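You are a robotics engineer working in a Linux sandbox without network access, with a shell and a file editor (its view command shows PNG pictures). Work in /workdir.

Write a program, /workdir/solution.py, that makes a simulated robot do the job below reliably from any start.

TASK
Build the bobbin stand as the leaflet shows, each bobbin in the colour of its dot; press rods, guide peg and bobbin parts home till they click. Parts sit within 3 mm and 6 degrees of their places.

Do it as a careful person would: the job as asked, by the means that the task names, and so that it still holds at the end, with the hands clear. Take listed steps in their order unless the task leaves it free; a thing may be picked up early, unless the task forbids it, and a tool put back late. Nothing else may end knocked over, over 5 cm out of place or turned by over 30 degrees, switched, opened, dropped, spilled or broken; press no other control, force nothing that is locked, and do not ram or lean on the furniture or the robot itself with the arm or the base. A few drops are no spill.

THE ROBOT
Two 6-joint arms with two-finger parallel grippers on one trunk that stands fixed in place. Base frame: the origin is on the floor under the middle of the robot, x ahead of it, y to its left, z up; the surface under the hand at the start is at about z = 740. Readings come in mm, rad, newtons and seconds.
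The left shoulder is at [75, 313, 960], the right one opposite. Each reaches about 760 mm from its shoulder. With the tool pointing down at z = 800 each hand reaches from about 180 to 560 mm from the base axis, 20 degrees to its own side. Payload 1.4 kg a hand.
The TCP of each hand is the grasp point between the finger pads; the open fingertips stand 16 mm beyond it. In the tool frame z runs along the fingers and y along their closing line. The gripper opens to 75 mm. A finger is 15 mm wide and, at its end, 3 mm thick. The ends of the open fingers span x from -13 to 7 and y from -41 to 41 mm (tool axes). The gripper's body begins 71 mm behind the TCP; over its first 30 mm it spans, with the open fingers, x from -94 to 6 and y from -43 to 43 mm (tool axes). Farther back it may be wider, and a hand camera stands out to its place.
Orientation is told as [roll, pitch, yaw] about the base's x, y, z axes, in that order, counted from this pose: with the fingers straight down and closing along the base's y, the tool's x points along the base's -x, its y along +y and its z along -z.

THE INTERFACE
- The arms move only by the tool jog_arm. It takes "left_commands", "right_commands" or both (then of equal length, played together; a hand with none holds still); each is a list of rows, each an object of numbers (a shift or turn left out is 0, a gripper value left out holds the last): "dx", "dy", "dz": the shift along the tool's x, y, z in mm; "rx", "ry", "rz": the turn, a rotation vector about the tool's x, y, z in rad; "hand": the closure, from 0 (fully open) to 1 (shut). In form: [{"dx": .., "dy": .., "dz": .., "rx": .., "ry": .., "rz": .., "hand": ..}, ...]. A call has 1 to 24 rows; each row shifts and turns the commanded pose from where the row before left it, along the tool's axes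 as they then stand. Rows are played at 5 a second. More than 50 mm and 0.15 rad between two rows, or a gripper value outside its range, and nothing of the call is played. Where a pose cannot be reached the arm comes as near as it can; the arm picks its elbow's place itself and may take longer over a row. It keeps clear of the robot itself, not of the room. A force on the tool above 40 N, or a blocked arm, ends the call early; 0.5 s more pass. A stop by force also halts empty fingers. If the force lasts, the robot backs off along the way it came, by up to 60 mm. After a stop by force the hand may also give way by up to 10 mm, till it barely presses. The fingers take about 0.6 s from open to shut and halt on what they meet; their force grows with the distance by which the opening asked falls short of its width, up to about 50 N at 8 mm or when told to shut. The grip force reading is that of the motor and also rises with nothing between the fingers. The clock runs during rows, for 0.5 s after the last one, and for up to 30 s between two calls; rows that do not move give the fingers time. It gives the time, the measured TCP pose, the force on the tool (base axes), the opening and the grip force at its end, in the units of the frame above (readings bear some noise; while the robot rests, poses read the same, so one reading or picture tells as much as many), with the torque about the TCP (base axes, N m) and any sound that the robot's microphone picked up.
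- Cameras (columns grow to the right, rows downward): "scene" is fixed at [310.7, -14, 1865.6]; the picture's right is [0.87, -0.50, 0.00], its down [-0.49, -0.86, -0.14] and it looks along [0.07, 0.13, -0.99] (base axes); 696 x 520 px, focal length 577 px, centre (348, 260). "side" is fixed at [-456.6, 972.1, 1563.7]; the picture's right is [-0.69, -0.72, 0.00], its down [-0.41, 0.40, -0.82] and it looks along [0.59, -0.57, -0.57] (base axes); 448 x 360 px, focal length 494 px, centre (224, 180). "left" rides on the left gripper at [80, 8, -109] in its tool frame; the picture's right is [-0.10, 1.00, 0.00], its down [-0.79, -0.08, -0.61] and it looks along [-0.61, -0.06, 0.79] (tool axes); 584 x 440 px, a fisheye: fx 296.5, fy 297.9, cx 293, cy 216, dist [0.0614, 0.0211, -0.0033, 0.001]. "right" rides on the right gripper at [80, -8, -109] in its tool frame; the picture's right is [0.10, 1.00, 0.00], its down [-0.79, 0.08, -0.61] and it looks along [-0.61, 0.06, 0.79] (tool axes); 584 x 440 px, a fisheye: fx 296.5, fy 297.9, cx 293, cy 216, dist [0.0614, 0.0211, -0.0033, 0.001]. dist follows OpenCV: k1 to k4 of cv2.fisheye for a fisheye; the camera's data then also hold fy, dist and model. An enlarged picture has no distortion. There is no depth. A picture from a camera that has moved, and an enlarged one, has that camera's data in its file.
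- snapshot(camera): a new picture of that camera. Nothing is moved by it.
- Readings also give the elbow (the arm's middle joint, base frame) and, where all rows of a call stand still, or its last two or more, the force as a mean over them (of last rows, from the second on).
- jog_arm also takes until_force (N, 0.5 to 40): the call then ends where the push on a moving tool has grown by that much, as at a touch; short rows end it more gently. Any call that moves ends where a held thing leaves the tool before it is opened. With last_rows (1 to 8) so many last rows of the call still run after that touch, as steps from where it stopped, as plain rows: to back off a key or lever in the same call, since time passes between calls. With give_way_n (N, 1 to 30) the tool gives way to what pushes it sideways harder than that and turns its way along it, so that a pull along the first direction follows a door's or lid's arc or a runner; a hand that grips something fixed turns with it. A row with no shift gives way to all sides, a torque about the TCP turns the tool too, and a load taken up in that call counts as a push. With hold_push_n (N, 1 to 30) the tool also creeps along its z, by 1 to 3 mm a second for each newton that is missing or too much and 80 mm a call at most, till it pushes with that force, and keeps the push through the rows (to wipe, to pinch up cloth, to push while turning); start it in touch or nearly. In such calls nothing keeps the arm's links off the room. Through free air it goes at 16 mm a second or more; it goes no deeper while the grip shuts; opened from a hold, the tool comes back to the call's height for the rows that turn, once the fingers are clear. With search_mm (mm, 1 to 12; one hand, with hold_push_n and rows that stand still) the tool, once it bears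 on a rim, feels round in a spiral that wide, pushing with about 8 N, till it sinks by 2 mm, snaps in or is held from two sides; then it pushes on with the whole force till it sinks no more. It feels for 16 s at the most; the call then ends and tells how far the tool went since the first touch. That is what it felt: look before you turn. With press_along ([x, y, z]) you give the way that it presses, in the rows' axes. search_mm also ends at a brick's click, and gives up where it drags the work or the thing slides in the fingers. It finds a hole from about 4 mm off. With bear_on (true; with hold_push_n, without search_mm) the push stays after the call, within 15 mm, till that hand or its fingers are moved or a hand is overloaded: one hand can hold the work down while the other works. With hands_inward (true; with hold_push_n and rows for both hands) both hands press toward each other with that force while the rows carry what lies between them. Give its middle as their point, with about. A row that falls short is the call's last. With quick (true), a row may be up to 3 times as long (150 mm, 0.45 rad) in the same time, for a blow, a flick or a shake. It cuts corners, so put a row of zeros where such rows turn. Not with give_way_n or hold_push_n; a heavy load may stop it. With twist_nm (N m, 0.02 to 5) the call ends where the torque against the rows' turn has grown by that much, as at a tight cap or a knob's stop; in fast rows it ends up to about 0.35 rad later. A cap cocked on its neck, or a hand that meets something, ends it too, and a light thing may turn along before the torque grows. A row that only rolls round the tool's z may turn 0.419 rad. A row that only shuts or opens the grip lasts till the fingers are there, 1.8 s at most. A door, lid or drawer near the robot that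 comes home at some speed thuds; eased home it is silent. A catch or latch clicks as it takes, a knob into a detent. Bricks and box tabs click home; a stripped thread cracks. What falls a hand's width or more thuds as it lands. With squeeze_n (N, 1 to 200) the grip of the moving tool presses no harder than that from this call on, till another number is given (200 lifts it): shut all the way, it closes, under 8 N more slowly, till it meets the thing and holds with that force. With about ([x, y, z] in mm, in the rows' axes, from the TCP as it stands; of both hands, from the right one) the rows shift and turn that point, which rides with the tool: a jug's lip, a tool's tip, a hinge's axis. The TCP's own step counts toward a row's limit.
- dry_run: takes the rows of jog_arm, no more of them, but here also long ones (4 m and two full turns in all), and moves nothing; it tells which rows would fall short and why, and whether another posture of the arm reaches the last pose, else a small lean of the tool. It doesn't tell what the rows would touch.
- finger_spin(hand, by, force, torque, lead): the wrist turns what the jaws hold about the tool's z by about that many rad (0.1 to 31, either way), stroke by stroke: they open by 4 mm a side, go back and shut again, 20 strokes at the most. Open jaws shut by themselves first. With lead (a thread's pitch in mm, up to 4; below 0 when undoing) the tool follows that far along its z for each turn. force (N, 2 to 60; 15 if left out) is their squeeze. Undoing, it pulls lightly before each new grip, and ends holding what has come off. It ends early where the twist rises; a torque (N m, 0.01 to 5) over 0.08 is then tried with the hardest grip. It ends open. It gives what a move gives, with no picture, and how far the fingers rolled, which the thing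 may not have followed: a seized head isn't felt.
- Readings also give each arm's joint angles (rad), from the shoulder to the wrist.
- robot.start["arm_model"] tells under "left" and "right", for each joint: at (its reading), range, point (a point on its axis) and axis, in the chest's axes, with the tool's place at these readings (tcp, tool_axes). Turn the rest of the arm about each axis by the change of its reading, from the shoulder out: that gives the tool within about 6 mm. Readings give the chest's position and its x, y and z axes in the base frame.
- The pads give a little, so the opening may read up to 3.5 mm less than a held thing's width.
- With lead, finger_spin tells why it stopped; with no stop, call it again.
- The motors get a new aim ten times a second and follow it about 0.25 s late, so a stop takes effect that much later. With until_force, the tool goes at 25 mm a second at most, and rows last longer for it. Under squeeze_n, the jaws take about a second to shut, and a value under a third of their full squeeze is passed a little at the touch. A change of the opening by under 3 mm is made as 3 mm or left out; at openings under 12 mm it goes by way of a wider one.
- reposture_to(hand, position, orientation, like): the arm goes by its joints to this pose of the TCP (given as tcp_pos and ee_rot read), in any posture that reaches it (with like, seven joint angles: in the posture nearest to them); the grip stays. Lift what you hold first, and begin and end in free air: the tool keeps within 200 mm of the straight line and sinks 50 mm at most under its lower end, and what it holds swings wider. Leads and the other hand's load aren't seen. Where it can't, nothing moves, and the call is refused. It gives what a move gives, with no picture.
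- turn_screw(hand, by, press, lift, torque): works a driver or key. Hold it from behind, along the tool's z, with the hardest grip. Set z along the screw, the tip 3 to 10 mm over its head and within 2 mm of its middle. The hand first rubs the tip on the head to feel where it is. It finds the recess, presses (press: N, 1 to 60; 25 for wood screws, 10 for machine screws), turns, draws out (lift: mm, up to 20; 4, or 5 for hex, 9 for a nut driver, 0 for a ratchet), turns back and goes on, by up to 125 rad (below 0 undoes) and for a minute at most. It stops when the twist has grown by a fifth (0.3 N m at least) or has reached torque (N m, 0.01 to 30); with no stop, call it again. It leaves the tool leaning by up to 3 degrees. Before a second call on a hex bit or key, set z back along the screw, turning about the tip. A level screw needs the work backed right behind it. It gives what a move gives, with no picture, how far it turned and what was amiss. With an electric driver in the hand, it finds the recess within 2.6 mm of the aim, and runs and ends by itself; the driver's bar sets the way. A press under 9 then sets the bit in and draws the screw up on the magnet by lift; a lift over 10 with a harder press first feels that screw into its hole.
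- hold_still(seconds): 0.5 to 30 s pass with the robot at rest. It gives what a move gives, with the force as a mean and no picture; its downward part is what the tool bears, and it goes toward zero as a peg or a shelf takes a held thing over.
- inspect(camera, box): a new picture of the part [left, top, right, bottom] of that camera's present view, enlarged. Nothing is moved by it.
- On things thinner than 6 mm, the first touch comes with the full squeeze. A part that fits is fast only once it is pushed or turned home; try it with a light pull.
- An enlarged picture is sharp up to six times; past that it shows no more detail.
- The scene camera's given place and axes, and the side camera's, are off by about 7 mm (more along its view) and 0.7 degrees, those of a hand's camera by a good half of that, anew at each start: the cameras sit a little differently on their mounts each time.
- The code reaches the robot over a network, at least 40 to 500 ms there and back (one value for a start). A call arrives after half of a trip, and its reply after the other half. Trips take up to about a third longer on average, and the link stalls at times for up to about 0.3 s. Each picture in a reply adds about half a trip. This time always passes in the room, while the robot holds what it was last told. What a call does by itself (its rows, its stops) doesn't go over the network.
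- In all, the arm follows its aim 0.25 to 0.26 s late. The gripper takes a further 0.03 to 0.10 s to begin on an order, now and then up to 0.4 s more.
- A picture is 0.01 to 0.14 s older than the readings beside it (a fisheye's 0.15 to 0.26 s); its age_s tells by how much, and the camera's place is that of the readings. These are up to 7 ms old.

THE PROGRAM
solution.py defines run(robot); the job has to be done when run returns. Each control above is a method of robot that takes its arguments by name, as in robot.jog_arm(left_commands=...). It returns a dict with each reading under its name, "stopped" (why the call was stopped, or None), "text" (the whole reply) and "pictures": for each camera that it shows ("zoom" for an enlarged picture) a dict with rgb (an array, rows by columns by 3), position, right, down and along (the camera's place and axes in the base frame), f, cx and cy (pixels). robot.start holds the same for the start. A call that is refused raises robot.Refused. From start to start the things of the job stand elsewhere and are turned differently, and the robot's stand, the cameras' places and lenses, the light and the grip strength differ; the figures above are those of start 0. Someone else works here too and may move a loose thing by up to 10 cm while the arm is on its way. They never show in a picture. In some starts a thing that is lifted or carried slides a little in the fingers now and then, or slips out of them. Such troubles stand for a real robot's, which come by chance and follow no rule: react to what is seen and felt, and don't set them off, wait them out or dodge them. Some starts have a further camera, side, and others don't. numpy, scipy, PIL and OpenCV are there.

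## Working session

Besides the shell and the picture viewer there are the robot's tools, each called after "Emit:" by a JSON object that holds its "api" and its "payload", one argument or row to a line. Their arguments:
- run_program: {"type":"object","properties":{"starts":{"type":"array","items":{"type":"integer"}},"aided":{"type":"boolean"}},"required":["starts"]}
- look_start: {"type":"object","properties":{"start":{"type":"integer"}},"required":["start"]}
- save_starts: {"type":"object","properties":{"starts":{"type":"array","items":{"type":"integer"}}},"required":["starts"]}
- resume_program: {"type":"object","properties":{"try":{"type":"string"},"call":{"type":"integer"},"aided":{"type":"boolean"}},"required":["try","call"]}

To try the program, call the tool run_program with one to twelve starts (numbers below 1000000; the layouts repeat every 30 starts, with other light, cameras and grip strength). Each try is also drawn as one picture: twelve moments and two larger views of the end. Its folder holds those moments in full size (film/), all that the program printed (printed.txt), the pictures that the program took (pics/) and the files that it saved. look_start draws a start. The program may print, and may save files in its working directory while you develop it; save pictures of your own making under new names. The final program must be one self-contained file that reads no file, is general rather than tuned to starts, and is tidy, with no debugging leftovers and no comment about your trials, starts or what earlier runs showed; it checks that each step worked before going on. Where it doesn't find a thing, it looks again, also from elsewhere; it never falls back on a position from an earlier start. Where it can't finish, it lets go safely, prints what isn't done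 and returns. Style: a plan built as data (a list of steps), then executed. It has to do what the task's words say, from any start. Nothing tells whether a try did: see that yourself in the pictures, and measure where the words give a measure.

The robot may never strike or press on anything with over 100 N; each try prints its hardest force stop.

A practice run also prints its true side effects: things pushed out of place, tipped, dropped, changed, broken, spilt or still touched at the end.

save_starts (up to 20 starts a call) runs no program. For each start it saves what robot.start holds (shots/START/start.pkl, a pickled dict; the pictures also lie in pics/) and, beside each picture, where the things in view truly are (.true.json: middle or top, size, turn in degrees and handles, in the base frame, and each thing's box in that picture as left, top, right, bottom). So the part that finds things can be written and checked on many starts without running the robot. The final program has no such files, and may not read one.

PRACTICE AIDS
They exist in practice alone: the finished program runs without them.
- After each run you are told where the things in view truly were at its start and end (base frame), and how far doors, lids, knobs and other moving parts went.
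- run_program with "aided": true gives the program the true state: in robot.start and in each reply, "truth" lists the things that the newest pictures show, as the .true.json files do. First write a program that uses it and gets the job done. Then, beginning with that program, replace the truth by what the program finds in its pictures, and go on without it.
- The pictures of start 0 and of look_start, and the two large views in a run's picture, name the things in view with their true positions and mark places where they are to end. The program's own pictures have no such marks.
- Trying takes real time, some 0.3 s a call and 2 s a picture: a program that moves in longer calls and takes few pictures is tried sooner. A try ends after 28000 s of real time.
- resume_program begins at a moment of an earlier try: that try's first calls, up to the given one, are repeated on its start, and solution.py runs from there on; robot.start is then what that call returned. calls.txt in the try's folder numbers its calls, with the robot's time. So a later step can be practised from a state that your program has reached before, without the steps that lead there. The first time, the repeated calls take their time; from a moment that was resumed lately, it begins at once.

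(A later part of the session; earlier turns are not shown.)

Emit:
{"api": "run_program", "payload": {
  "starts": [0,1,2,3,4,5,7,9,11,13,18,19]
}}

```text
start 0: the program ran to its end; ended at 2125 s after 1529 calls; force stops 0; side effects: none; picture: runs/038_start0/film.png
truly, at the start (base frame, mm): bobbin stand plank middle [374.0, 146.0, 755.0], turned -52.0 degrees; orange bobbin whorl middle [218.0, 581.0, 760.0], turned -97.0 degrees; teal bobbin whorl middle [452.0, 365.0, 760.0], turned 131.0 degrees; purple bobbin whorl middle [293.0, 523.0, 760.0], turned 179.0 degrees; beech top rail middle [327.0, -198.0, 756.0], turned -79.0 degrees; white guide peg middle [246.0, -190.0, 755.0], turned -118.0 degrees; steel bobbin rod middle [452.0, -105.0, 820.0], turned -93.0 degrees; orange bobbin core middle [209.0, -136.0, 763.0], turned -130.0 degrees; orange bobbin end middle [374.0, 483.0, 761.0], turned -168.0 degrees; steel bobbin rod middle [450.0, -155.0, 820.0], turned -93.0 degrees; teal bobbin core middle [395.0, -145.0, 763.0], turned -146.0 degrees; teal bobbin end middle [417.0, 582.0, 761.0], turned -177.0 degrees; steel bobbin rod middle [447.0, -205.0, 820.0], turned -93.0 degrees; purple bobbin core middle [235.0, -80.0, 763.0], turned -91.0 degrees; purple bobbin end middle [343.0, 375.0, 761.0], turned -180.0 degrees; bobbin end tray middle [348.0, 483.0, 748.0], turned -97.0 degrees
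truly, at the end (base frame, mm): bobbin stand plank middle [373.0, 145.0, 755.0], turned -53.0 degrees; orange bobbin whorl middle [332.0, 224.0, 784.0], turned -67.0 degrees; teal bobbin whorl middle [385.0, 155.0, 784.0], turned -105.0 degrees; purple bobbin whorl middle [439.0, 84.0, 784.0], turned -8.0 degrees; beech top rail middle [386.0, 155.0, 898.0], turned -53.0 degrees; white guide peg middle [368.0, 86.0, 787.0], turned -144.0 degrees; steel bobbin rod middle [439.0, 85.0, 826.0], turned -72.0 degrees; orange bobbin core middle [332.0, 224.0, 823.0], turned -57.0 degrees; orange bobbin end middle [332.0, 224.0, 863.0], turned -152.0 degrees; steel bobbin rod middle [332.0, 224.0, 826.0], turned -42.0 degrees; teal bobbin core middle [385.0, 155.0, 823.0], turned -150.0 degrees; teal bobbin end middle [385.0, 155.0, 863.0], turned -66.0 degrees; steel bobbin rod middle [385.0, 155.0, 826.0], turned -52.0 degrees; purple bobbin core middle [439.0, 84.0, 823.0], turned -177.0 degrees; purple bobbin end middle [439.0, 84.0, 863.0], turned -32.0 degrees; bobbin core tray middle [328.0, -178.0, 755.0], turned -93.0 degrees
seated guide peg True 0.82 0.7 1.1 221
seated rod True 0.92 0.8 0.1 282
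seated rod True 0.91 0.3 0.1 336
seated rod True 0.95 0.7 0.0 395
seated purple whorl False 0.93 0.5 0.0 463
seated teal whorl False 0.9 0.5 0.0 530
seated orange whorl False 0.87 0.5 0.1 598
seated orange core True 0.83 0.1 0.1 793
seated teal core True 0.72 0.6 0.1 945
Trying again: the purple core does not go in.
seated purple core True 0.73 0.1 0.1 1296
seated purple end False 0.84 0.5 0.1 1600
The purple end sits in its place and was pressed hard, but no click was heard.
Trying again: the teal end is not where it was.
seated teal end False 0.86 0.6 0.1 1922
The teal end sits in its place and was pressed hard, but no click was heard.
seated orange end True 0.88 0.3 0.2 2049
seated rail False 0.98 0.6 1.0 2114
The bobbin stand is built.

start 1: the program ran to its end; ended at 491 s after 301 calls; force stops 0; side effects: none; picture: runs/038_start1/film.png
truly, at the start (base frame, mm): bobbin stand plank middle [396.0, 42.0, 755.0], turned -10.0 degrees; orange bobbin whorl middle [259.0, 385.0, 760.0], turned 134.0 degrees; teal bobbin whorl middle [469.0, 257.0, 760.0], turned -60.0 degrees; purple bobbin whorl middle [392.0, 418.0, 760.0], turned 74.0 degrees; beech top rail middle [423.0, -306.0, 756.0], turned -82.0 degrees; white guide peg middle [456.0, -302.0, 755.0], turned 153.0 degrees; steel bobbin rod middle [506.0, -213.0, 820.0], turned -82.0 degrees; orange bobbin core middle [277.0, -320.0, 763.0], turned 5.0 degrees; orange bobbin end middle [537.0, 468.0, 761.0], turned 154.0 degrees; steel bobbin rod middle [513.0, -263.0, 820.0], turned -82.0 degrees; teal bobbin core middle [368.0, -266.0, 763.0], turned 106.0 degrees; teal bobbin end middle [502.0, 378.0, 761.0], turned -83.0 degrees; steel bobbin rod middle [520.0, -312.0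, 820.0], turned -82.0 degrees; purple bobbin core middle [260.0, -239.0, 762.0], turned 23.0 degrees; purple bobbin end middle [379.0, 282.0, 761.0], turned -173.0 degrees; bobbin end tray middle [399.0, 340.0, 748.0], turned -83.0 degrees
truly, at the end (base frame, mm): bobbin stand plank middle [396.0, 42.0, 755.0], turned -9.0 degrees; orange bobbin whorl middle [259.0, 385.0, 760.0], turned 134.0 degrees; teal bobbin whorl middle [469.0, 257.0, 760.0], turned -60.0 degrees; purple bobbin whorl middle [392.0, 418.0, 760.0], turned 74.0 degrees; beech top rail middle [417.0, -306.0, 756.0], turned -84.0 degrees; white guide peg middle [433.0, -5.0, 787.0], turned -160.0 degrees; steel bobbin rod middle [485.0, 43.0, 826.0], turned -61.0 degrees; orange bobbin core middle [277.0, -320.0, 763.0], turned 5.0 degrees; orange bobbin end middle [537.0, 468.0, 761.0], turned 154.0 degrees; steel bobbin rod middle [396.0, -65.0, 761.0], turned 37.0 degrees; teal bobbin core middle [365.0, -268.0, 762.0], turned 106.0 degrees; teal bobbin end middle [502.0, 378.0, 761.0], turned -83.0 degrees; steel bobbin rod middle [519.0, -311.0, 820.0], turned -82.0 degrees; purple bobbin core middle [262.0, -238.0, 763.0], turned 23.0 degrees; purple bobbin end middle [379.0, 282.0, 761.0], turned -173.0 degrees; bobbin end tray middle [399.0, 340.0, 748.0], turned -83.0 degrees
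seated guide peg True 0.73 0.8 1.1 303
seated rod True 0.96 0.4 0.1 390
Trying again: a move was stopped: stopped in row 8 (right hand): the held thing left the tool; the commanded pose is now the measured one.
Trying again: there is no free way for the right arm.
Trying again: there is no free way for the right arm.
Trying again: there is no free way for the right arm.
Trying again: there is no free way for the right arm.
Trying again: there is no free way for the right arm.
Trying again: there is no free way for the right arm.
Trying again: there is no free way for the right arm.
Trying again: there is no free way for the right arm.
Trying again: there is no free way for the right arm.
Trying again: there is no free way for the right arm.
Trying again: there is no free way for the right arm.
Trying again: there is no free way for the right arm.
Trying again: there is no free way for the right arm.
Giving up: too many attempts have failed.
Not done: the rod is not fitted.
Not done: the rod is not fitted.
Not done: the orange whorl is not fitted.
Not done: the teal whorl is not fitted.
Not done: the purple whorl is not fitted.
Not done: the orange core is not fitted.
Not done: the teal core is not fitted.
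Not done: the purple core is not fitted.
Not done: the orange end is not fitted.
Not done: the teal end is not fitted.
Not done: the purple end is not fitted.
Not done: the rail is not fitted.

start 2: the program ran to its end; ended at 2094 s after 1506 calls; force stops 0; side effects: none; picture: runs/038_start2/film.png
truly, at the start (base frame, mm): bobbin stand plank middle [440.0, 106.0, 755.0], turned 113.0 degrees; orange bobbin whorl middle [258.0, 510.0, 760.0], turned -171.0 degrees; teal bobbin whorl middle [496.0, 384.0, 760.0], turned -89.0 degrees; purple bobbin whorl middle [408.0, 543.0, 760.0], turned -91.0 degrees; beech top rail middle [397.0, -233.0, 756.0], turned 86.0 degrees; white guide peg middle [423.0, -88.0, 761.0], turned -111.0 degrees; steel bobbin rod middle [509.0, -136.0, 820.0], turned -91.0 degrees; orange bobbin core middle [313.0, -162.0, 763.0], turned -31.0 degrees; orange bobbin end middle [259.0, 353.0, 761.0], turned -67.0 degrees; steel bobbin rod middle [508.0, -186.0, 820.0], turned -91.0 degrees; teal bobbin core middle [263.0, -258.0, 763.0], turned -121.0 degrees; teal bobbin end middle [407.0, 450.0, 761.0], turned -32.0 degrees; steel bobbin rod middle [507.0, -236.0, 820.0], turned -91.0 degrees; purple bobbin core middle [270.0, -130.0, 763.0], turned 5.0 degrees; purple bobbin end middle [406.0, 344.0, 761.0], turned -78.0 degrees; bobbin end tray middle [390.0, 442.0, 748.0], turned -89.0 degrees
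truly, at the end (base frame, mm): bobbin stand plank middle [436.0, 102.0, 755.0], turned 113.0 degrees; orange bobbin whorl middle [455.0, 14.0, 784.0], turned 67.0 degrees; teal bobbin whorl middle [421.0, 96.0, 784.0], turned 30.0 degrees; purple bobbin whorl middle [387.0, 177.0, 784.0], turned 29.0 degrees; beech top rail middle [421.0, 95.0, 898.0], turned 113.0 degrees; white guide peg middle [456.0, 158.0, 787.0], turned 152.0 degrees; steel bobbin rod middle [421.0, 96.0, 826.0], turned -55.0 degrees; orange bobbin core middle [455.0, 14.0, 823.0], turned -110.0 degrees; orange bobbin end middle [455.0, 14.0, 863.0], turned 164.0 degrees; steel bobbin rod middle [387.0, 177.0, 826.0], turned -37.0 degrees; teal bobbin core middle [421.0, 96.0, 823.0], turned -111.0 degrees; teal bobbin end middle [421.0, 95.0, 863.0], turned 23.0 degrees; steel bobbin rod middle [455.0, 15.0, 826.0], turned -57.0 degrees; purple bobbin core middle [387.0, 177.0, 823.0], turned -54.0 degrees; purple bobbin end middle [387.0, 177.0, 863.0], turned 80.0 degrees; bobbin core tray middle [387.0, -214.0, 755.0], turned -91.0 degrees
seated guide peg True 0.73 0.4 0.6 327
seated rod True 0.93 0.7 0.1 391
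seated rod True 0.95 0.6 0.0 447
seated rod True 0.82 0.3 0.0 496
seated orange whorl False 0.89 0.6 0.0 558
seated teal whorl False 0.94 0.6 0.1 626
seated purple whorl False 0.87 0.6 0.0 704
Trying again: the purple core does not go in.
seated purple core True 0.68 0.1 0.1 1059
seated teal core True 0.5 1.3 0.3 1164
Trying again: something is in the way of the right hand.
seated orange core True 0.74 0.6 0.1 1329
seated orange end True 0.8 0.3 0.2 1445
Trying again: the teal end is not where it was.
seated teal end False 0.83 0.3 0.0 1724
The teal end sits in its place and was pressed hard, but no click was heard.
seated purple end False 0.85 0.4 0.2 2018
The purple end sits in its place and was pressed hard, but no click was heard.
seated rail False 0.84 0.3 0.6 2084
The bobbin stand is built.

start 3: the program ran to its end; ended at 4055 s after 2391 calls; force stops 0; side effects: none; picture: runs/038_start3/film.png
truly, at the start (base frame, mm): bobbin stand plank middle [463.0, -22.0, 755.0], turned 120.0 degrees; orange bobbin whorl middle [239.0, 359.0, 760.0], turned 159.0 degrees; teal bobbin whorl middle [449.0, 239.0, 760.0], turned -10.0 degrees; purple bobbin whorl middle [388.0, 432.0, 760.0], turned -159.0 degrees; beech top rail middle [417.0, -362.0, 756.0], turned -89.0 degrees; white guide peg middle [238.0, -467.0, 758.0], turned -27.0 degrees; steel bobbin rod middle [510.0, -280.0, 820.0], turned -89.0 degrees; orange bobbin core middle [462.0, -448.0, 763.0], turned -135.0 degrees; orange bobbin end middle [290.0, 262.0, 761.0], turned 80.0 degrees; steel bobbin rod middle [511.0, -330.0, 820.0], turned -89.0 degrees; teal bobbin core middle [303.0, -369.0, 763.0], turned 54.0 degrees; teal bobbin end middle [466.0, 358.0, 761.0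], turned -14.0 degrees; steel bobbin rod middle [512.0, -380.0, 820.0], turned -89.0 degrees; purple bobbin core middle [324.0, -321.0, 763.0], turned -78.0 degrees; purple bobbin end middle [373.0, 272.0, 762.0], turned -99.0 degrees; bobbin core tray middle [392.0, -362.0, 755.0], turned -89.0 degrees
truly, at the end (base frame, mm): bobbin stand plank middle [460.0, -25.0, 755.0], turned 121.0 degrees; orange bobbin whorl middle [490.0, -108.0, 784.0], turned 73.0 degrees; teal bobbin whorl middle [446.0, -33.0, 784.0], turned -1.0 degrees; purple bobbin whorl middle [401.0, 43.0, 784.0], turned 110.0 degrees; beech top rail middle [416.0, -362.0, 756.0], turned -89.0 degrees; white guide peg middle [472.0, 34.0, 787.0], turned 142.0 degrees; steel bobbin rod middle [491.0, -108.0, 826.0], turned -39.0 degrees; orange bobbin core middle [490.0, -108.0, 823.0], turned -121.0 degrees; orange bobbin end middle [491.0, -108.0, 863.0], turned -166.0 degrees; steel bobbin rod middle [446.0, -33.0, 826.0], turned 12.0 degrees; teal bobbin core middle [446.0, -33.0, 823.0], turned -166.0 degrees; teal bobbin end middle [446.0, -33.0, 863.0], turned -71.0 degrees; steel bobbin rod middle [401.0, 43.0, 826.0], turned -51.0 degrees; purple bobbin core middle [401.0, 43.0, 823.0], turned -106.0 degrees; purple bobbin end middle [401.0, 43.0, 863.0], turned 17.0 degrees; bobbin end tray middle [382.0, 332.0, 748.0], turned -99.0 degrees
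seated guide peg True 0.72 0.5 0.5 287
Trying again: the rod is not where it was.
seated rod True 0.97 1.1 0.4 422
seated rod True 0.97 0.2 0.0 498
Trying again: the rod is not over its place.
seated rod True 0.86 0.5 0.1 641
seated orange whorl False 0.91 0.3 0.1 743
seated teal whorl False 0.92 0.6 0.1 874
seated purple whorl False 0.93 0.4 0.1 970
seated purple core True 0.64 0.1 0.1 1073
seated orange core True 0.66 0.3 0.2 1182
seated teal core True 0.65 0.2 0.1 1282
Trying again: something is in the way of the right hand.
Trying again: something is in the way of the right hand.
Trying again: the orange end does not go home.
Trying again: something is in the way of the left hand.
Trying again: something is in the way of the left hand.
Trying again: something is in the way of the right hand.
Trying again: something is in the way of the right hand.
Trying again: something is in the way of the right hand.
Trying again: something is in the way of the right hand.
Trying again: something is in the way of the right hand.
Trying again: something is in the way of the right hand.
Trying again: something is in the way of the right hand.
seated orange end False 0.81 0.1 0.1 2757
The orange end sits in its place and was pressed hard, but no click was heard.
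seated teal end False 0.84 0.5 0.0 2898
The teal end sits in its place and was pressed hard, but no click was heard.
seated purple end False 0.87 0.1 0.0 3319
The purple end sits in its place and was pressed hard, but no click was heard.
Trying again: something is in the way of the right hand.
Trying again: something is in the way of the right hand.
Trying again: something is in the way of the right hand.
Trying again: something is in the way of the right hand.
Trying again: something is in the way of the right hand.
Trying again: something is in the way of the right hand.
Trying again: something is in the way of the right hand.
Trying again: something is in the way of the right hand.
Trying again: something is in the way of the right hand.
Trying again: something is in the way of the right hand.
Trying again: something is in the way of the right hand.
Trying again: something is in the way of the right hand.
Trying again: something is in the way of the right hand.
Trying again: something is in the way of the right hand.
Giving up: too many attempts have failed.
Not done: the rail is not fitted.

start 4: the program ran to its end; ended at 2200 s after 1285 calls; force stops 0; side effects: none; picture: runs/038_start4/film.png
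truly, at the start (base frame, mm): bobbin stand plank middle [472.0, 69.0, 755.0], turned -16.0 degrees; orange bobbin whorl middle [331.0, 435.0, 760.0], turned -88.0 degrees; teal bobbin whorl middle [569.0, 392.0, 760.0], turned 95.0 degrees; purple bobbin whorl middle [445.0, 463.0, 760.0], turned -172.0 degrees; beech top rail middle [461.0, -299.0, 756.0], turned -90.0 degrees; white guide peg middle [324.0, -236.0, 755.0], turned -53.0 degrees; steel bobbin rod middle [556.0, -219.0, 820.0], turned -90.0 degrees; orange bobbin core middle [405.0, -291.0, 763.0], turned -24.0 degrees; orange bobbin end middle [289.0, 331.0, 761.0], turned -167.0 degrees; steel bobbin rod middle [556.0, -269.0, 820.0], turned -90.0 degrees; teal bobbin core middle [342.0, -399.0, 763.0], turned 88.0 degrees; teal bobbin end middle [536.0, 478.0, 761.0], turned -85.0 degrees; steel bobbin rod middle [556.0, -319.0, 820.0], turned -90.0 degrees; purple bobbin core middle [512.0, -264.0, 762.0], turned -40.0 degrees; purple bobbin end middle [399.0, 348.0, 761.0], turned -79.0 degrees; bobbin end tray middle [438.0, 394.0, 748.0], turned -88.0 degrees
truly, at the end (base frame, mm): bobbin stand plank middle [472.0, 69.0, 755.0], turned -16.0 degrees; orange bobbin whorl middle [393.0, 109.0, 784.0], turned 132.0 degrees; teal bobbin whorl middle [477.0, 85.0, 784.0], turned 44.0 degrees; purple bobbin whorl middle [561.0, 60.0, 784.0], turned 146.0 degrees; beech top rail middle [478.0, 85.0, 898.0], turned 164.0 degrees; white guide peg middle [503.0, 18.0, 787.0], turned 144.0 degrees; steel bobbin rod middle [477.0, 84.0, 826.0], turned -56.0 degrees; orange bobbin core middle [393.0, 109.0, 823.0], turned -48.0 degrees; orange bobbin end middle [393.0, 109.0, 863.0], turned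 126.0 degrees; steel bobbin rod middle [561.0, 60.0, 826.0], turned -57.0 degrees; teal bobbin core middle [477.0, 85.0, 823.0], turned -142.0 degrees; teal bobbin end middle [477.0, 85.0, 863.0], turned -137.0 degrees; steel bobbin rod middle [392.0, 109.0, 826.0], turned -6.0 degrees; purple bobbin core middle [561.0, 60.0, 823.0], turned -80.0 degrees; purple bobbin end middle [561.0, 60.0, 864.0], turned -85.0 degrees; bobbin core tray middle [435.0, -298.0, 755.0], turned -90.0 degrees
Trying again: the guide peg is not where it was.
Trying again: the guide peg is not where it was.
seated guide peg True 0.69 0.4 0.7 399
seated rod True 0.95 1.0 0.1 467
seated rod True 0.91 0.6 0.1 538
Trying again: the rail is not where it was.
seated rod True 0.96 0.1 0.1 708
seated purple whorl False 0.89 0.7 0.1 794
seated teal whorl False 0.9 0.6 0.1 879
seated orange whorl False 0.88 0.5 0.0 958
Trying again: the purple core does not go in.
seated purple core True 0.69 0.3 0.1 1399
seated teal core True 0.69 0.1 0.0 1497
Trying again: the orange core is not where it was.
seated orange core True 0.7 0.1 0.1 1739
seated purple end True 0.81 1.1 0.4 1873
seated teal end True 0.86 0.4 0.1 1982
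seated orange end True 0.79 0.5 0.2 2093
seated rail False 0.96 0.3 0.5 2181
The bobbin stand is built.

start 5: the program ran to its end; ended at 2301 s after 1331 calls; force stops 0; side effects: none; picture: runs/038_start5/film.png
truly, at the start (base frame, mm): bobbin stand plank middle [457.0, 60.0, 755.0], turned 7.0 degrees; orange bobbin whorl middle [331.0, 514.0, 760.0], turned 82.0 degrees; teal bobbin whorl middle [544.0, 357.0, 760.0], turned -92.0 degrees; purple bobbin whorl middle [430.0, 508.0, 760.0], turned 83.0 degrees; beech top rail middle [442.0, -217.0, 756.0], turned -124.0 degrees; white guide peg middle [644.0, -178.0, 749.0], turned 177.0 degrees; steel bobbin rod middle [547.0, -131.0, 820.0], turned -90.0 degrees; orange bobbin core middle [329.0, -124.0, 763.0], turned -96.0 degrees; orange bobbin end middle [316.0, 310.0, 761.0], turned 94.0 degrees; steel bobbin rod middle [547.0, -181.0, 820.0], turned -90.0 degrees; teal bobbin core middle [272.0, -316.0, 781.0], turned 25.0 degrees; teal bobbin end middle [403.0, 420.0, 761.0], turned 145.0 degrees; steel bobbin rod middle [546.0, -231.0, 820.0], turned -90.0 degrees; purple bobbin core middle [295.0, -234.0, 763.0], turned -59.0 degrees; purple bobbin end middle [414.0, 305.0, 761.0], turned -47.0 degrees; bobbin core tray middle [427.0, -210.0, 755.0], turned -90.0 degrees
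truly, at the end (base frame, mm): bobbin stand plank middle [456.0, 60.0, 755.0], turned 8.0 degrees; orange bobbin whorl middle [367.0, 63.0, 784.0], turned -161.0 degrees; teal bobbin whorl middle [453.0, 76.0, 784.0], turned 178.0 degrees; purple bobbin whorl middle [541.0, 88.0, 784.0], turned 14.0 degrees; beech top rail middle [454.0, 76.0, 898.0], turned -172.0 degrees; white guide peg middle [505.0, 27.0, 787.0], turned 83.0 degrees; steel bobbin rod middle [367.0, 64.0, 826.0], turned -59.0 degrees; orange bobbin core middle [367.0, 63.0, 823.0], turned -42.0 degrees; orange bobbin end middle [367.0, 63.0, 863.0], turned 53.0 degrees; steel bobbin rod middle [541.0, 88.0, 826.0], turned -79.0 degrees; teal bobbin core middle [453.0, 76.0, 823.0], turned 55.0 degrees; teal bobbin end middle [453.0, 76.0, 863.0], turned 60.0 degrees; steel bobbin rod middle [454.0, 76.0, 826.0], turned -62.0 degrees; purple bobbin core middle [541.0, 88.0, 823.0], turned -113.0 degrees; purple bobbin end middle [541.0, 89.0, 863.0], turned -41.0 degrees; bobbin core tray middle [425.0, -209.0, 755.0], turned -90.0 degrees
Trying again: the grip on the guide peg is 0 mm wide.
seated guide peg True 0.71 0.4 0.9 443
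seated rod True 0.92 0.3 0.1 516
seated rod True 0.98 0.6 0.1 592
seated rod True 0.96 0.6 0.0 665
seated purple whorl False 0.86 0.6 0.0 744
seated teal whorl False 0.91 0.5 0.1 832
seated orange whorl False 0.81 0.4 0.1 947
seated purple core True 0.68 0.3 0.0 1088
seated teal core True 0.76 0.6 0.1 1215
seated orange core True 0.68 0.1 0.0 1508
seated purple end False 0.81 0.4 0.1 1716
The purple end sits in its place and was pressed hard, but no click was heard.
Trying again: the teal end does not go home.
seated teal end True 0.82 0.7 0.2 1992
seated orange end True 0.79 0.3 0.4 2141
Trying again: the rail lies otherwise than it seemed.
Trying again: something is in the way of the right hand.
seated rail False 0.89 1.2 0.4 2285
The bobbin stand is built.

start 7: the program ran to its end; ended at 2604 s after 1734 calls; force stops 0; side effects: none; picture: runs/038_start7/film.png
truly, at the start (base frame, mm): bobbin stand plank middle [437.0, 82.0, 755.0], turned 147.0 degrees; orange bobbin whorl middle [314.0, 472.0, 760.0], turned 152.0 degrees; teal bobbin whorl middle [525.0, 298.0, 760.0], turned -66.0 degrees; purple bobbin whorl middle [441.0, 436.0, 760.0], turned -4.0 degrees; beech top rail middle [473.0, -306.0, 756.0], turned -83.0 degrees; white guide peg middle [597.0, -193.0, 762.0], turned 167.0 degrees; steel bobbin rod middle [558.0, -216.0, 820.0], turned -83.0 degrees; orange bobbin core middle [321.0, -355.0, 763.0], turned 21.0 degrees; orange bobbin end middle [304.0, 313.0, 761.0], turned 169.0 degrees; steel bobbin rod middle [564.0, -265.0, 820.0], turned -83.0 degrees; teal bobbin core middle [519.0, -302.0, 763.0], turned -172.0 degrees; teal bobbin end middle [574.0, 452.0, 761.0], turned -15.0 degrees; steel bobbin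 rod middle [570.0, -315.0, 820.0], turned -83.0 degrees; purple bobbin core middle [340.0, -295.0, 763.0], turned -161.0 degrees; purple bobbin end middle [395.0, 317.0, 761.0], turned -146.0 degrees; bobbin end tray middle [453.0, 378.0, 748.0], turned -88.0 degrees
truly, at the end (base frame, mm): bobbin stand plank middle [434.0, 78.0, 755.0], turned 145.0 degrees; orange bobbin whorl middle [497.0, 14.0, 784.0], turned 63.0 degrees; teal bobbin whorl middle [425.0, 64.0, 784.0], turned -110.0 degrees; purple bobbin whorl middle [353.0, 115.0, 784.0], turned -85.0 degrees; beech top rail middle [424.0, 65.0, 898.0], turned -35.0 degrees; white guide peg middle [421.0, 136.0, 787.0], turned -146.0 degrees; steel bobbin rod middle [497.0, 14.0, 826.0], turned -56.0 degrees; orange bobbin core middle [497.0, 14.0, 823.0], turned 153.0 degrees; orange bobbin end middle [497.0, 14.0, 863.0], turned -118.0 degrees; steel bobbin rod middle [353.0, 115.0, 826.0], turned -36.0 degrees; teal bobbin core middle [425.0, 64.0, 823.0], turned -103.0 degrees; teal bobbin end middle [425.0, 64.0, 863.0], turned 88.0 degrees; steel bobbin rod middle [425.0, 65.0, 826.0], turned -45.0 degrees; purple bobbin core middle [353.0, 115.0, 823.0], turned 10.0 degrees; purple bobbin end middle [353.0, 116.0, 863.0], turned -3.0 degrees; bobbin core tray middle [448.0, -310.0, 755.0], turned -83.0 degrees
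Trying again: something is in the way of the right hand.
Trying again: the guide peg is not to be found.
Trying again: something is in the way of the right hand.
seated guide peg True 0.73 0.4 0.7 588
seated rod True 0.89 0.8 0.0 667
seated rod True 0.93 0.6 0.0 722
seated rod True 0.93 0.6 0.0 782
seated orange whorl False 0.88 0.1 0.0 854
seated teal whorl False 0.9 0.5 0.0 925
Trying again: the purple whorl does not go home.
Trying again: the purple whorl does not go home.
seated purple whorl False 0.9 0.6 0.1 1214
seated orange core True 0.34 1.9 1.0 1441
Trying again: the teal core is not where it was.
Trying again: the right arm fell short.
seated teal core True 0.64 0.6 0.0 1603
seated purple core True 0.63 0.2 0.1 1787
seated orange end True 0.79 0.3 0.4 1976
seated teal end False 0.83 0.1 0.2 2224
The teal end sits in its place and was pressed hard, but no click was heard.
seated purple end False 0.77 0.5 0.1 2521
The purple end sits in its place and was pressed hard, but no click was heard.
seated rail False 0.9 0.8 0.3 2592
The bobbin stand is built.

start 9: the program ran to its end; ended at 3944 s after 2743 calls; force stops 0; side effects: none; picture: runs/038_start9/film.png
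truly, at the start (base frame, mm): bobbin stand plank middle [423.0, -10.0, 755.0], turned -3.0 degrees; orange bobbin whorl middle [253.0, 467.0, 760.0], turned 85.0 degrees; teal bobbin whorl middle [420.0, 311.0, 760.0], turned 4.0 degrees; purple bobbin whorl middle [355.0, 409.0, 760.0], turned 122.0 degrees; beech top rail middle [404.0, -280.0, 756.0], turned -86.0 degrees; white guide peg middle [321.0, -188.0, 755.0], turned -62.0 degrees; steel bobbin rod middle [493.0, -193.0, 820.0], turned -86.0 degrees; orange bobbin core middle [235.0, -264.0, 763.0], turned 5.0 degrees; orange bobbin end middle [266.0, 293.0, 761.0], turned 88.0 degrees; steel bobbin rod middle [497.0, -243.0, 820.0], turned -86.0 degrees; teal bobbin core middle [279.0, -378.0, 763.0], turned -22.0 degrees; teal bobbin end middle [522.0, 410.0, 761.0], turned -115.0 degrees; steel bobbin rod middle [501.0, -293.0, 820.0], turned -86.0 degrees; purple bobbin core middle [313.0, -239.0, 762.0], turned -177.0 degrees; purple bobbin end middle [233.0, 373.0, 761.0], turned 82.0 degrees; bobbin end tray middle [385.0, 385.0, 748.0], turned -96.0 degrees
truly, at the end (base frame, mm): bobbin stand plank middle [394.0, -67.0, 755.0], turned 22.0 degrees; orange bobbin whorl middle [306.0, -84.0, 784.0], turned -86.0 degrees; teal bobbin whorl middle [388.0, -52.0, 784.0], turned -146.0 degrees; purple bobbin whorl middle [469.0, -19.0, 784.0], turned -7.0 degrees; beech top rail middle [409.0, -292.0, 756.0], turned -83.0 degrees; white guide peg middle [449.0, -88.0, 787.0], turned -68.0 degrees; steel bobbin rod middle [470.0, -20.0, 826.0], turned -39.0 degrees; orange bobbin core middle [306.0, -84.0, 823.0], turned -86.0 degrees; orange bobbin end middle [306.0, -84.0, 863.0], turned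 17.0 degrees; steel bobbin rod middle [388.0, -52.0, 826.0], turned -28.0 degrees; teal bobbin core middle [388.0, -52.0, 823.0], turned 179.0 degrees; teal bobbin end middle [388.0, -52.0, 863.0], turned -99.0 degrees; steel bobbin rod middle [306.0, -84.0, 826.0], turned -19.0 degrees; purple bobbin core middle [469.0, -19.0, 823.0], turned -145.0 degrees; purple bobbin end middle [469.0, -19.0, 863.0], turned -56.0 degrees; bobbin core tray middle [385.0, -297.0, 755.0], turned -83.0 degrees
Trying again: there is no free way for the right arm.
seated guide peg True 0.77 0.4 0.8 235
seated rod True 0.94 0.7 0.1 292
seated rod True 0.95 0.6 0.0 358
seated rod True 0.97 0.6 0.0 452
seated purple whorl False 0.9 0.7 0.1 521
Trying again: the teal whorl is not where it was.
Trying again: something is in the way of the left hand.
seated teal whorl False 0.93 0.6 0.1 662
seated orange whorl False 0.91 0.7 0.1 734
seated purple core True 0.68 0.1 0.1 846
seated teal core True 0.71 0.1 0.1 1032
Trying again: the right arm fell short.
Trying again: something is in the way of the right hand.
Trying again: something is in the way of the right hand.
Trying again: the orange core is not where it was.
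seated orange core True 0.78 0.1 0.2 1430
seated purple end True 0.84 0.2 0.3 1529
seated teal end False 0.86 0.6 0.1 1887
The teal end sits in its place and was pressed hard, but no click was heard.
Trying again: something is in the way of the left hand.
Trying again: something is in the way of the left hand.
Trying again: something is in the way of the left hand.
Trying again: something is in the way of the right hand.
Trying again: something is in the way of the right hand.
Trying again: something is in the way of the right hand.
Trying again: something is in the way of the right hand.
Trying again: something is in the way of the left hand.
Trying again: the orange end does not go in.
Trying again: the orange end does not go in.
seated orange end False 0.88 0.4 0.1 3346
The orange end sits in its place and was pressed hard, but no click was heard.
Trying again: something is in the way of the right hand.
Trying again: something is in the way of the right hand.
Trying again: something is in the way of the right hand.
Trying again: something is in the way of the right hand.
Trying again: something is in the way of the right hand.
Trying again: something is in the way of the right hand.
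Trying again: something is in the way of the right hand.
Trying again: something is in the way of the right hand.
Trying again: something is in the way of the right hand.
Trying again: the rail lies otherwise than it seemed.
Trying again: something is in the way of the right hand.
Trying again: something is in the way of the right hand.
Trying again: something is in the way of the right hand.
Trying again: something is in the way of the right hand.
Giving up: too many attempts have failed.
Not done: the rail is not fitted.

start 11: the program ran to its end; ended at 2207 s after 1361 calls; force stops 0; side effects: none; picture: runs/038_start11/film.png
truly, at the start (base frame, mm): bobbin stand plank middle [512.0, 140.0, 755.0], turned 17.0 degrees; orange bobbin whorl middle [401.0, 493.0, 760.0], turned 156.0 degrees; teal bobbin whorl middle [583.0, 391.0, 760.0], turned -96.0 degrees; purple bobbin whorl middle [504.0, 493.0, 760.0], turned 152.0 degrees; beech top rail middle [486.0, -172.0, 756.0], turned -91.0 degrees; white guide peg middle [437.0, -221.0, 755.0], turned 126.0 degrees; steel bobbin rod middle [582.0, -93.0, 820.0], turned -91.0 degrees; orange bobbin core middle [320.0, -209.0, 762.0], turned 20.0 degrees; orange bobbin end middle [351.0, 360.0, 761.0], turned -57.0 degrees; steel bobbin rod middle [582.0, -143.0, 820.0], turned -91.0 degrees; teal bobbin core middle [375.0, -207.0, 762.0], turned -42.0 degrees; teal bobbin end middle [373.0, 590.0, 761.0], turned -23.0 degrees; steel bobbin rod middle [581.0, -193.0, 820.0], turned -91.0 degrees; purple bobbin core middle [438.0, -128.0, 763.0], turned 18.0 degrees; purple bobbin end middle [647.0, 498.0, 761.0], turned -179.0 degrees; bobbin end tray middle [485.0, 462.0, 748.0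], turned -96.0 degrees
truly, at the end (base frame, mm): bobbin stand plank middle [511.0, 139.0, 755.0], turned 16.0 degrees; orange bobbin whorl middle [422.0, 129.0, 784.0], turned 118.0 degrees; teal bobbin whorl middle [506.0, 154.0, 784.0], turned -146.0 degrees; purple bobbin whorl middle [591.0, 179.0, 784.0], turned 94.0 degrees; beech top rail middle [507.0, 155.0, 898.0], turned 16.0 degrees; white guide peg middle [564.0, 113.0, 787.0], turned 134.0 degrees; steel bobbin rod middle [422.0, 129.0, 826.0], turned -76.0 degrees; orange bobbin core middle [422.0, 129.0, 823.0], turned -117.0 degrees; orange bobbin end middle [422.0, 130.0, 863.0], turned 74.0 degrees; steel bobbin rod middle [506.0, 154.0, 826.0], turned -61.0 degrees; teal bobbin core middle [506.0, 154.0, 823.0], turned -100.0 degrees; teal bobbin end middle [507.0, 154.0, 863.0], turned 28.0 degrees; steel bobbin rod middle [591.0, 179.0, 826.0], turned -52.0 degrees; purple bobbin core middle [591.0, 179.0, 823.0], turned -42.0 degrees; purple bobbin end middle [591.0, 179.0, 863.0], turned 141.0 degrees; bobbin core tray middle [460.0, -171.0, 755.0], turned -91.0 degrees
seated guide peg True 0.82 0.5 0.7 294
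seated rod True 0.89 0.8 0.1 374
seated rod True 0.95 0.6 0.1 442
seated rod True 0.99 0.6 0.0 595
seated purple whorl False 0.92 0.4 0.1 666
seated teal whorl False 0.93 0.6 0.1 738
seated orange whorl False 0.96 0.4 0.1 836
seated purple core True 0.76 0.2 0.1 1009
seated teal core True 0.76 0.3 0.1 1098
seated orange core True 0.74 0.1 0.0 1296
seated purple end True 0.85 0.5 0.1 1442
seated teal end False 0.86 0.4 0.1 1710
The teal end sits in its place and was pressed hard, but no click was heard.
seated orange end False 0.87 0.6 0.1 1998
The orange end sits in its place and was pressed hard, but no click was heard.
Trying again: the rail lies otherwise than it seemed.
Trying again: the rail does not go home.
seated rail False 0.91 0.8 0.4 2193
The bobbin stand is built.

start 13: the program ran to its end; ended at 1756 s after 1279 calls; force stops 0; side effects: none; picture: runs/038_start13/film.png
truly, at the start (base frame, mm): bobbin stand plank middle [446.0, 77.0, 755.0], turned -178.0 degrees; orange bobbin whorl middle [319.0, 470.0, 760.0], turned -66.0 degrees; teal bobbin whorl middle [521.0, 342.0, 760.0], turned 38.0 degrees; purple bobbin whorl middle [421.0, 513.0, 760.0], turned 158.0 degrees; beech top rail middle [463.0, -243.0, 756.0], turned 124.0 degrees; white guide peg middle [586.0, -233.0, 760.0], turned -128.0 degrees; steel bobbin rod middle [538.0, -134.0, 820.0], turned -85.0 degrees; orange bobbin core middle [309.0, -186.0, 762.0], turned 50.0 degrees; orange bobbin end middle [302.0, 352.0, 761.0], turned -78.0 degrees; steel bobbin rod middle [543.0, -183.0, 820.0], turned -85.0 degrees; teal bobbin core middle [315.0, -142.0, 762.0], turned -142.0 degrees; teal bobbin end middle [610.0, 443.0, 761.0], turned -59.0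 degrees; steel bobbin rod middle [547.0, -233.0, 820.0], turned -85.0 degrees; purple bobbin core middle [372.0, -127.0, 763.0], turned -92.0 degrees; purple bobbin end middle [428.0, 378.0, 761.0], turned 26.0 degrees; bobbin core tray middle [426.0, -224.0, 755.0], turned -85.0 degrees
truly, at the end (base frame, mm): bobbin stand plank middle [446.0, 77.0, 755.0], turned -178.0 degrees; orange bobbin whorl middle [534.0, 65.0, 784.0], turned -107.0 degrees; teal bobbin whorl middle [446.0, 61.0, 784.0], turned -22.0 degrees; purple bobbin whorl middle [358.0, 58.0, 784.0], turned 63.0 degrees; beech top rail middle [446.0, 62.0, 898.0], turned -178.0 degrees; white guide peg middle [400.0, 115.0, 787.0], turned -72.0 degrees; steel bobbin rod middle [358.0, 58.0, 826.0], turned -48.0 degrees; orange bobbin core middle [534.0, 65.0, 823.0], turned 148.0 degrees; orange bobbin end middle [534.0, 65.0, 863.0], turned -147.0 degrees; steel bobbin rod middle [534.0, 65.0, 826.0], turned -68.0 degrees; teal bobbin core middle [446.0, 61.0, 823.0], turned -142.0 degrees; teal bobbin end middle [446.0, 61.0, 863.0], turned 55.0 degrees; steel bobbin rod middle [446.0, 61.0, 826.0], turned -74.0 degrees; purple bobbin core middle [358.0, 58.0, 823.0], turned -62.0 degrees; purple bobbin end middle [358.0, 58.0, 863.0], turned 109.0 degrees; bobbin core tray middle [426.0, -224.0, 755.0], turned -85.0 degrees
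Trying again: the left arm fell short.
seated guide peg True 0.71 0.6 1.0 338
seated rod True 0.93 0.6 0.1 400
seated rod True 0.91 0.8 0.0 460
seated rod True 0.87 0.7 0.0 526
seated orange whorl False 0.93 0.6 0.1 609
seated teal whorl False 0.89 0.3 0.1 673
seated purple whorl False 0.92 0.6 0.2 742
seated orange core True 0.69 0.4 0.1 864
seated teal core True 0.69 0.2 0.1 950
seated purple core True 0.74 0.1 0.1 1060
seated orange end False 0.82 0.3 0.1 1177
The orange end sits in its place and was pressed hard, but no click was heard.
seated teal end False 0.86 0.6 0.1 1432
The teal end sits in its place and was pressed hard, but no click was heard.
seated purple end False 0.87 0.5 0.1 1674
The purple end sits in its place and was pressed hard, but no click was heard.
seated rail False 0.96 0.4 0.5 1744
The bobbin stand is built.

start 18: the program ran to its end; ended at 1069 s after 704 calls; force stops 0; side effects: none; picture: runs/038_start18/film.png
truly, at the start (base frame, mm): bobbin stand plank middle [314.0, -2.0, 755.0], turned -67.0 degrees; orange bobbin whorl middle [265.0, 328.0, 760.0], turned 7.0 degrees; teal bobbin whorl middle [450.0, 310.0, 760.0], turned -115.0 degrees; purple bobbin whorl middle [342.0, 373.0, 760.0], turned -87.0 degrees; beech top rail middle [345.0, -342.0, 756.0], turned -86.0 degrees; white guide peg middle [306.0, -346.0, 755.0], turned 2.0 degrees; steel bobbin rod middle [434.0, -255.0, 820.0], turned -86.0 degrees; orange bobbin core middle [380.0, -346.0, 762.0], turned 168.0 degrees; orange bobbin end middle [258.0, 223.0, 761.0], turned 57.0 degrees; steel bobbin rod middle [438.0, -305.0, 820.0], turned -86.0 degrees; teal bobbin core middle [183.0, -377.0, 763.0], turned -8.0 degrees; teal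 bobbin end middle [438.0, 418.0, 761.0], turned 55.0 degrees; steel bobbin rod middle [442.0, -354.0, 820.0], turned -86.0 degrees; purple bobbin core middle [420.0, -439.0, 763.0], turned 82.0 degrees; purple bobbin end middle [347.0, 268.0, 762.0], turned -87.0 degrees; bobbin core tray middle [320.0, -343.0, 755.0], turned -86.0 degrees
truly, at the end (base frame, mm): bobbin stand plank middle [314.0, -2.0, 755.0], turned -67.0 degrees; orange bobbin whorl middle [294.0, 85.0, 784.0], turned 73.0 degrees; teal bobbin whorl middle [328.0, 4.0, 784.0], turned 30.0 degrees; purple bobbin whorl middle [363.0, -77.0, 784.0], turned 13.0 degrees; beech top rail middle [345.0, -342.0, 756.0], turned -86.0 degrees; white guide peg middle [294.0, -59.0, 787.0], turned -106.0 degrees; steel bobbin rod middle [328.0, 4.0, 826.0], turned -37.0 degrees; orange bobbin core middle [294.0, 85.0, 823.0], turned -131.0 degrees; orange bobbin end middle [258.0, 223.0, 761.0], turned 57.0 degrees; steel bobbin rod middle [363.0, -77.0, 826.0], turned -57.0 degrees; teal bobbin core middle [183.0, -377.0, 763.0], turned -8.0 degrees; teal bobbin end middle [438.0, 418.0, 761.0], turned 55.0 degrees; steel bobbin rod middle [294.0, 85.0, 826.0], turned -27.0 degrees; purple bobbin core middle [419.0, -439.0, 763.0], turned 81.0 degrees; purple bobbin end middle [347.0, 268.0, 762.0], turned -87.0 degrees; bobbin end tray middle [344.0, 328.0, 748.0], turned -87.0 degrees
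seated guide peg True 0.73 0.8 1.9 242
seated rod True 0.92 0.9 0.0 316
seated rod True 0.92 0.5 0.0 404
seated rod True 0.64 0.8 0.9 471
seated purple whorl False 0.92 0.8 0.2 564
seated teal whorl False 0.92 0.3 0.0 658
Trying again: the orange whorl does not go home.
seated orange whorl False 0.91 1.0 0.1 823
Trying again: the right arm fell short.
Trying again: the right arm fell short.
Trying again: something is in the way of the right hand.
Trying again: jog_arm was refused: row 1 steps farther than a row can; nothing moved.
Trying again: jog_arm was refused: row 1 steps farther than a row can; nothing moved.
Trying again: jog_arm was refused: row 1 steps farther than a row can; nothing moved.
Trying again: jog_arm was refused: row 1 steps farther than a row can; nothing moved.
Trying again: jog_arm was refused: row 1 steps farther than a row can; nothing moved.
Trying again: jog_arm was refused: row 1 steps farther than a row can; nothing moved.
Trying again: jog_arm was refused: row 1 steps farther than a row can; nothing moved.
Trying again: jog_arm was refused: row 1 steps farther than a row can; nothing moved.
Trying again: jog_arm was refused: row 1 steps farther than a row can; nothing moved.
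Trying again: jog_arm was refused: row 1 steps farther than a row can; nothing moved.
Trying again: jog_arm was refused: row 1 steps farther than a row can; nothing moved.
Giving up: too many attempts have failed.
Trying again: jog_arm was refused: row 1 steps farther than a row can; nothing moved.
Trying again: jog_arm was refused: row 1 steps farther than a row can; nothing moved.
Not done: the orange core is not fitted.
Not done: the teal core is not fitted.
Not done: the purple core is not fitted.
Not done: the orange end is not fitted.
Not done: the teal end is not fitted.
Not done: the purple end is not fitted.
Not done: the rail is not fitted.

start 19: the program ran to its end; ended at 2883 s after 1800 calls; force stops 0; side effects: none; picture: runs/038_start19/film.png
truly, at the start (base frame, mm): bobbin stand plank middle [530.0, 104.0, 755.0], turned -73.0 degrees; orange bobbin whorl middle [323.0, 495.0, 760.0], turned 99.0 degrees; teal bobbin whorl middle [585.0, 361.0, 760.0], turned 36.0 degrees; purple bobbin whorl middle [469.0, 517.0, 760.0], turned -133.0 degrees; beech top rail middle [525.0, -245.0, 756.0], turned -106.0 degrees; white guide peg middle [368.0, -276.0, 755.0], turned 76.0 degrees; steel bobbin rod middle [639.0, -193.0, 820.0], turned -106.0 degrees; orange bobbin core middle [379.0, -149.0, 763.0], turned -14.0 degrees; orange bobbin end middle [341.0, 346.0, 761.0], turned 154.0 degrees; steel bobbin rod middle [625.0, -241.0, 820.0], turned -106.0 degrees; teal bobbin core middle [445.0, -285.0, 763.0], turned -28.0 degrees; teal bobbin end middle [579.0, 513.0, 761.0], turned -20.0 degrees; steel bobbin rod middle [611.0, -290.0, 820.0], turned -106.0 degrees; purple bobbin core middle [482.0, -133.0, 763.0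], turned 41.0 degrees; purple bobbin end middle [464.0, 377.0, 762.0], turned -92.0 degrees; bobbin end tray middle [466.0, 437.0, 748.0], turned -92.0 degrees
truly, at the end (base frame, mm): 
seated guide peg True 0.73 0.5 0.7 276
seated rod True 0.94 0.5 0.1 347
Trying again: something is in the way of the right hand.
seated rod True 0.91 0.7 0.1 434
seated rod True 0.93 0.8 0.0 506
seated purple whorl False 0.88 0.6 0.1 596
seated teal whorl False 0.87 0.7 0.1 663
seated orange whorl False 0.88 0.5 0.1 734
seated orange core True 0.62 0.1 0.1 860
Trying again: something is in the way of the right hand.
Trying again: the right arm fell short.
seated teal core True 0.73 0.2 0.1 1060
Trying again: a move was stopped: stopped in row 9 (right hand): the arm was blocked; the commanded pose is now the measured one.
Trying again: something is in the way of the right hand.
Trying again: something is in the way of the right hand.
Trying again: the right arm fell short.
Trying again: something is in the way of the right hand.
seated purple core True 0.69 0.1 0.0 1495
Trying again: the left arm cannot reach there.
Trying again: the purple end is not to be seen in the fingers.
Trying again: the purple end is not to be seen in the fingers.
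Trying again: the purple end is not where it was.
Trying again: the purple end does not go home.
Trying again: something is in the way of the left hand.
Trying again: the left arm cannot reach there.
Trying again: the orange end is not where it was.
Trying again: something is in the way of the left hand.
Trying again: something is in the way of the left hand.
Trying again: something is in the way of the left hand.
Trying again: a move was stopped: stopped in row 12 (left hand): the held thing left the tool; the commanded pose is now the measured one.
Giving up: too many attempts have failed.
Not done: the orange end is not fitted.
Not done: the teal end is not fitted.
Not done: the purple end is not fitted.
Not done: the rail is not fitted.
```

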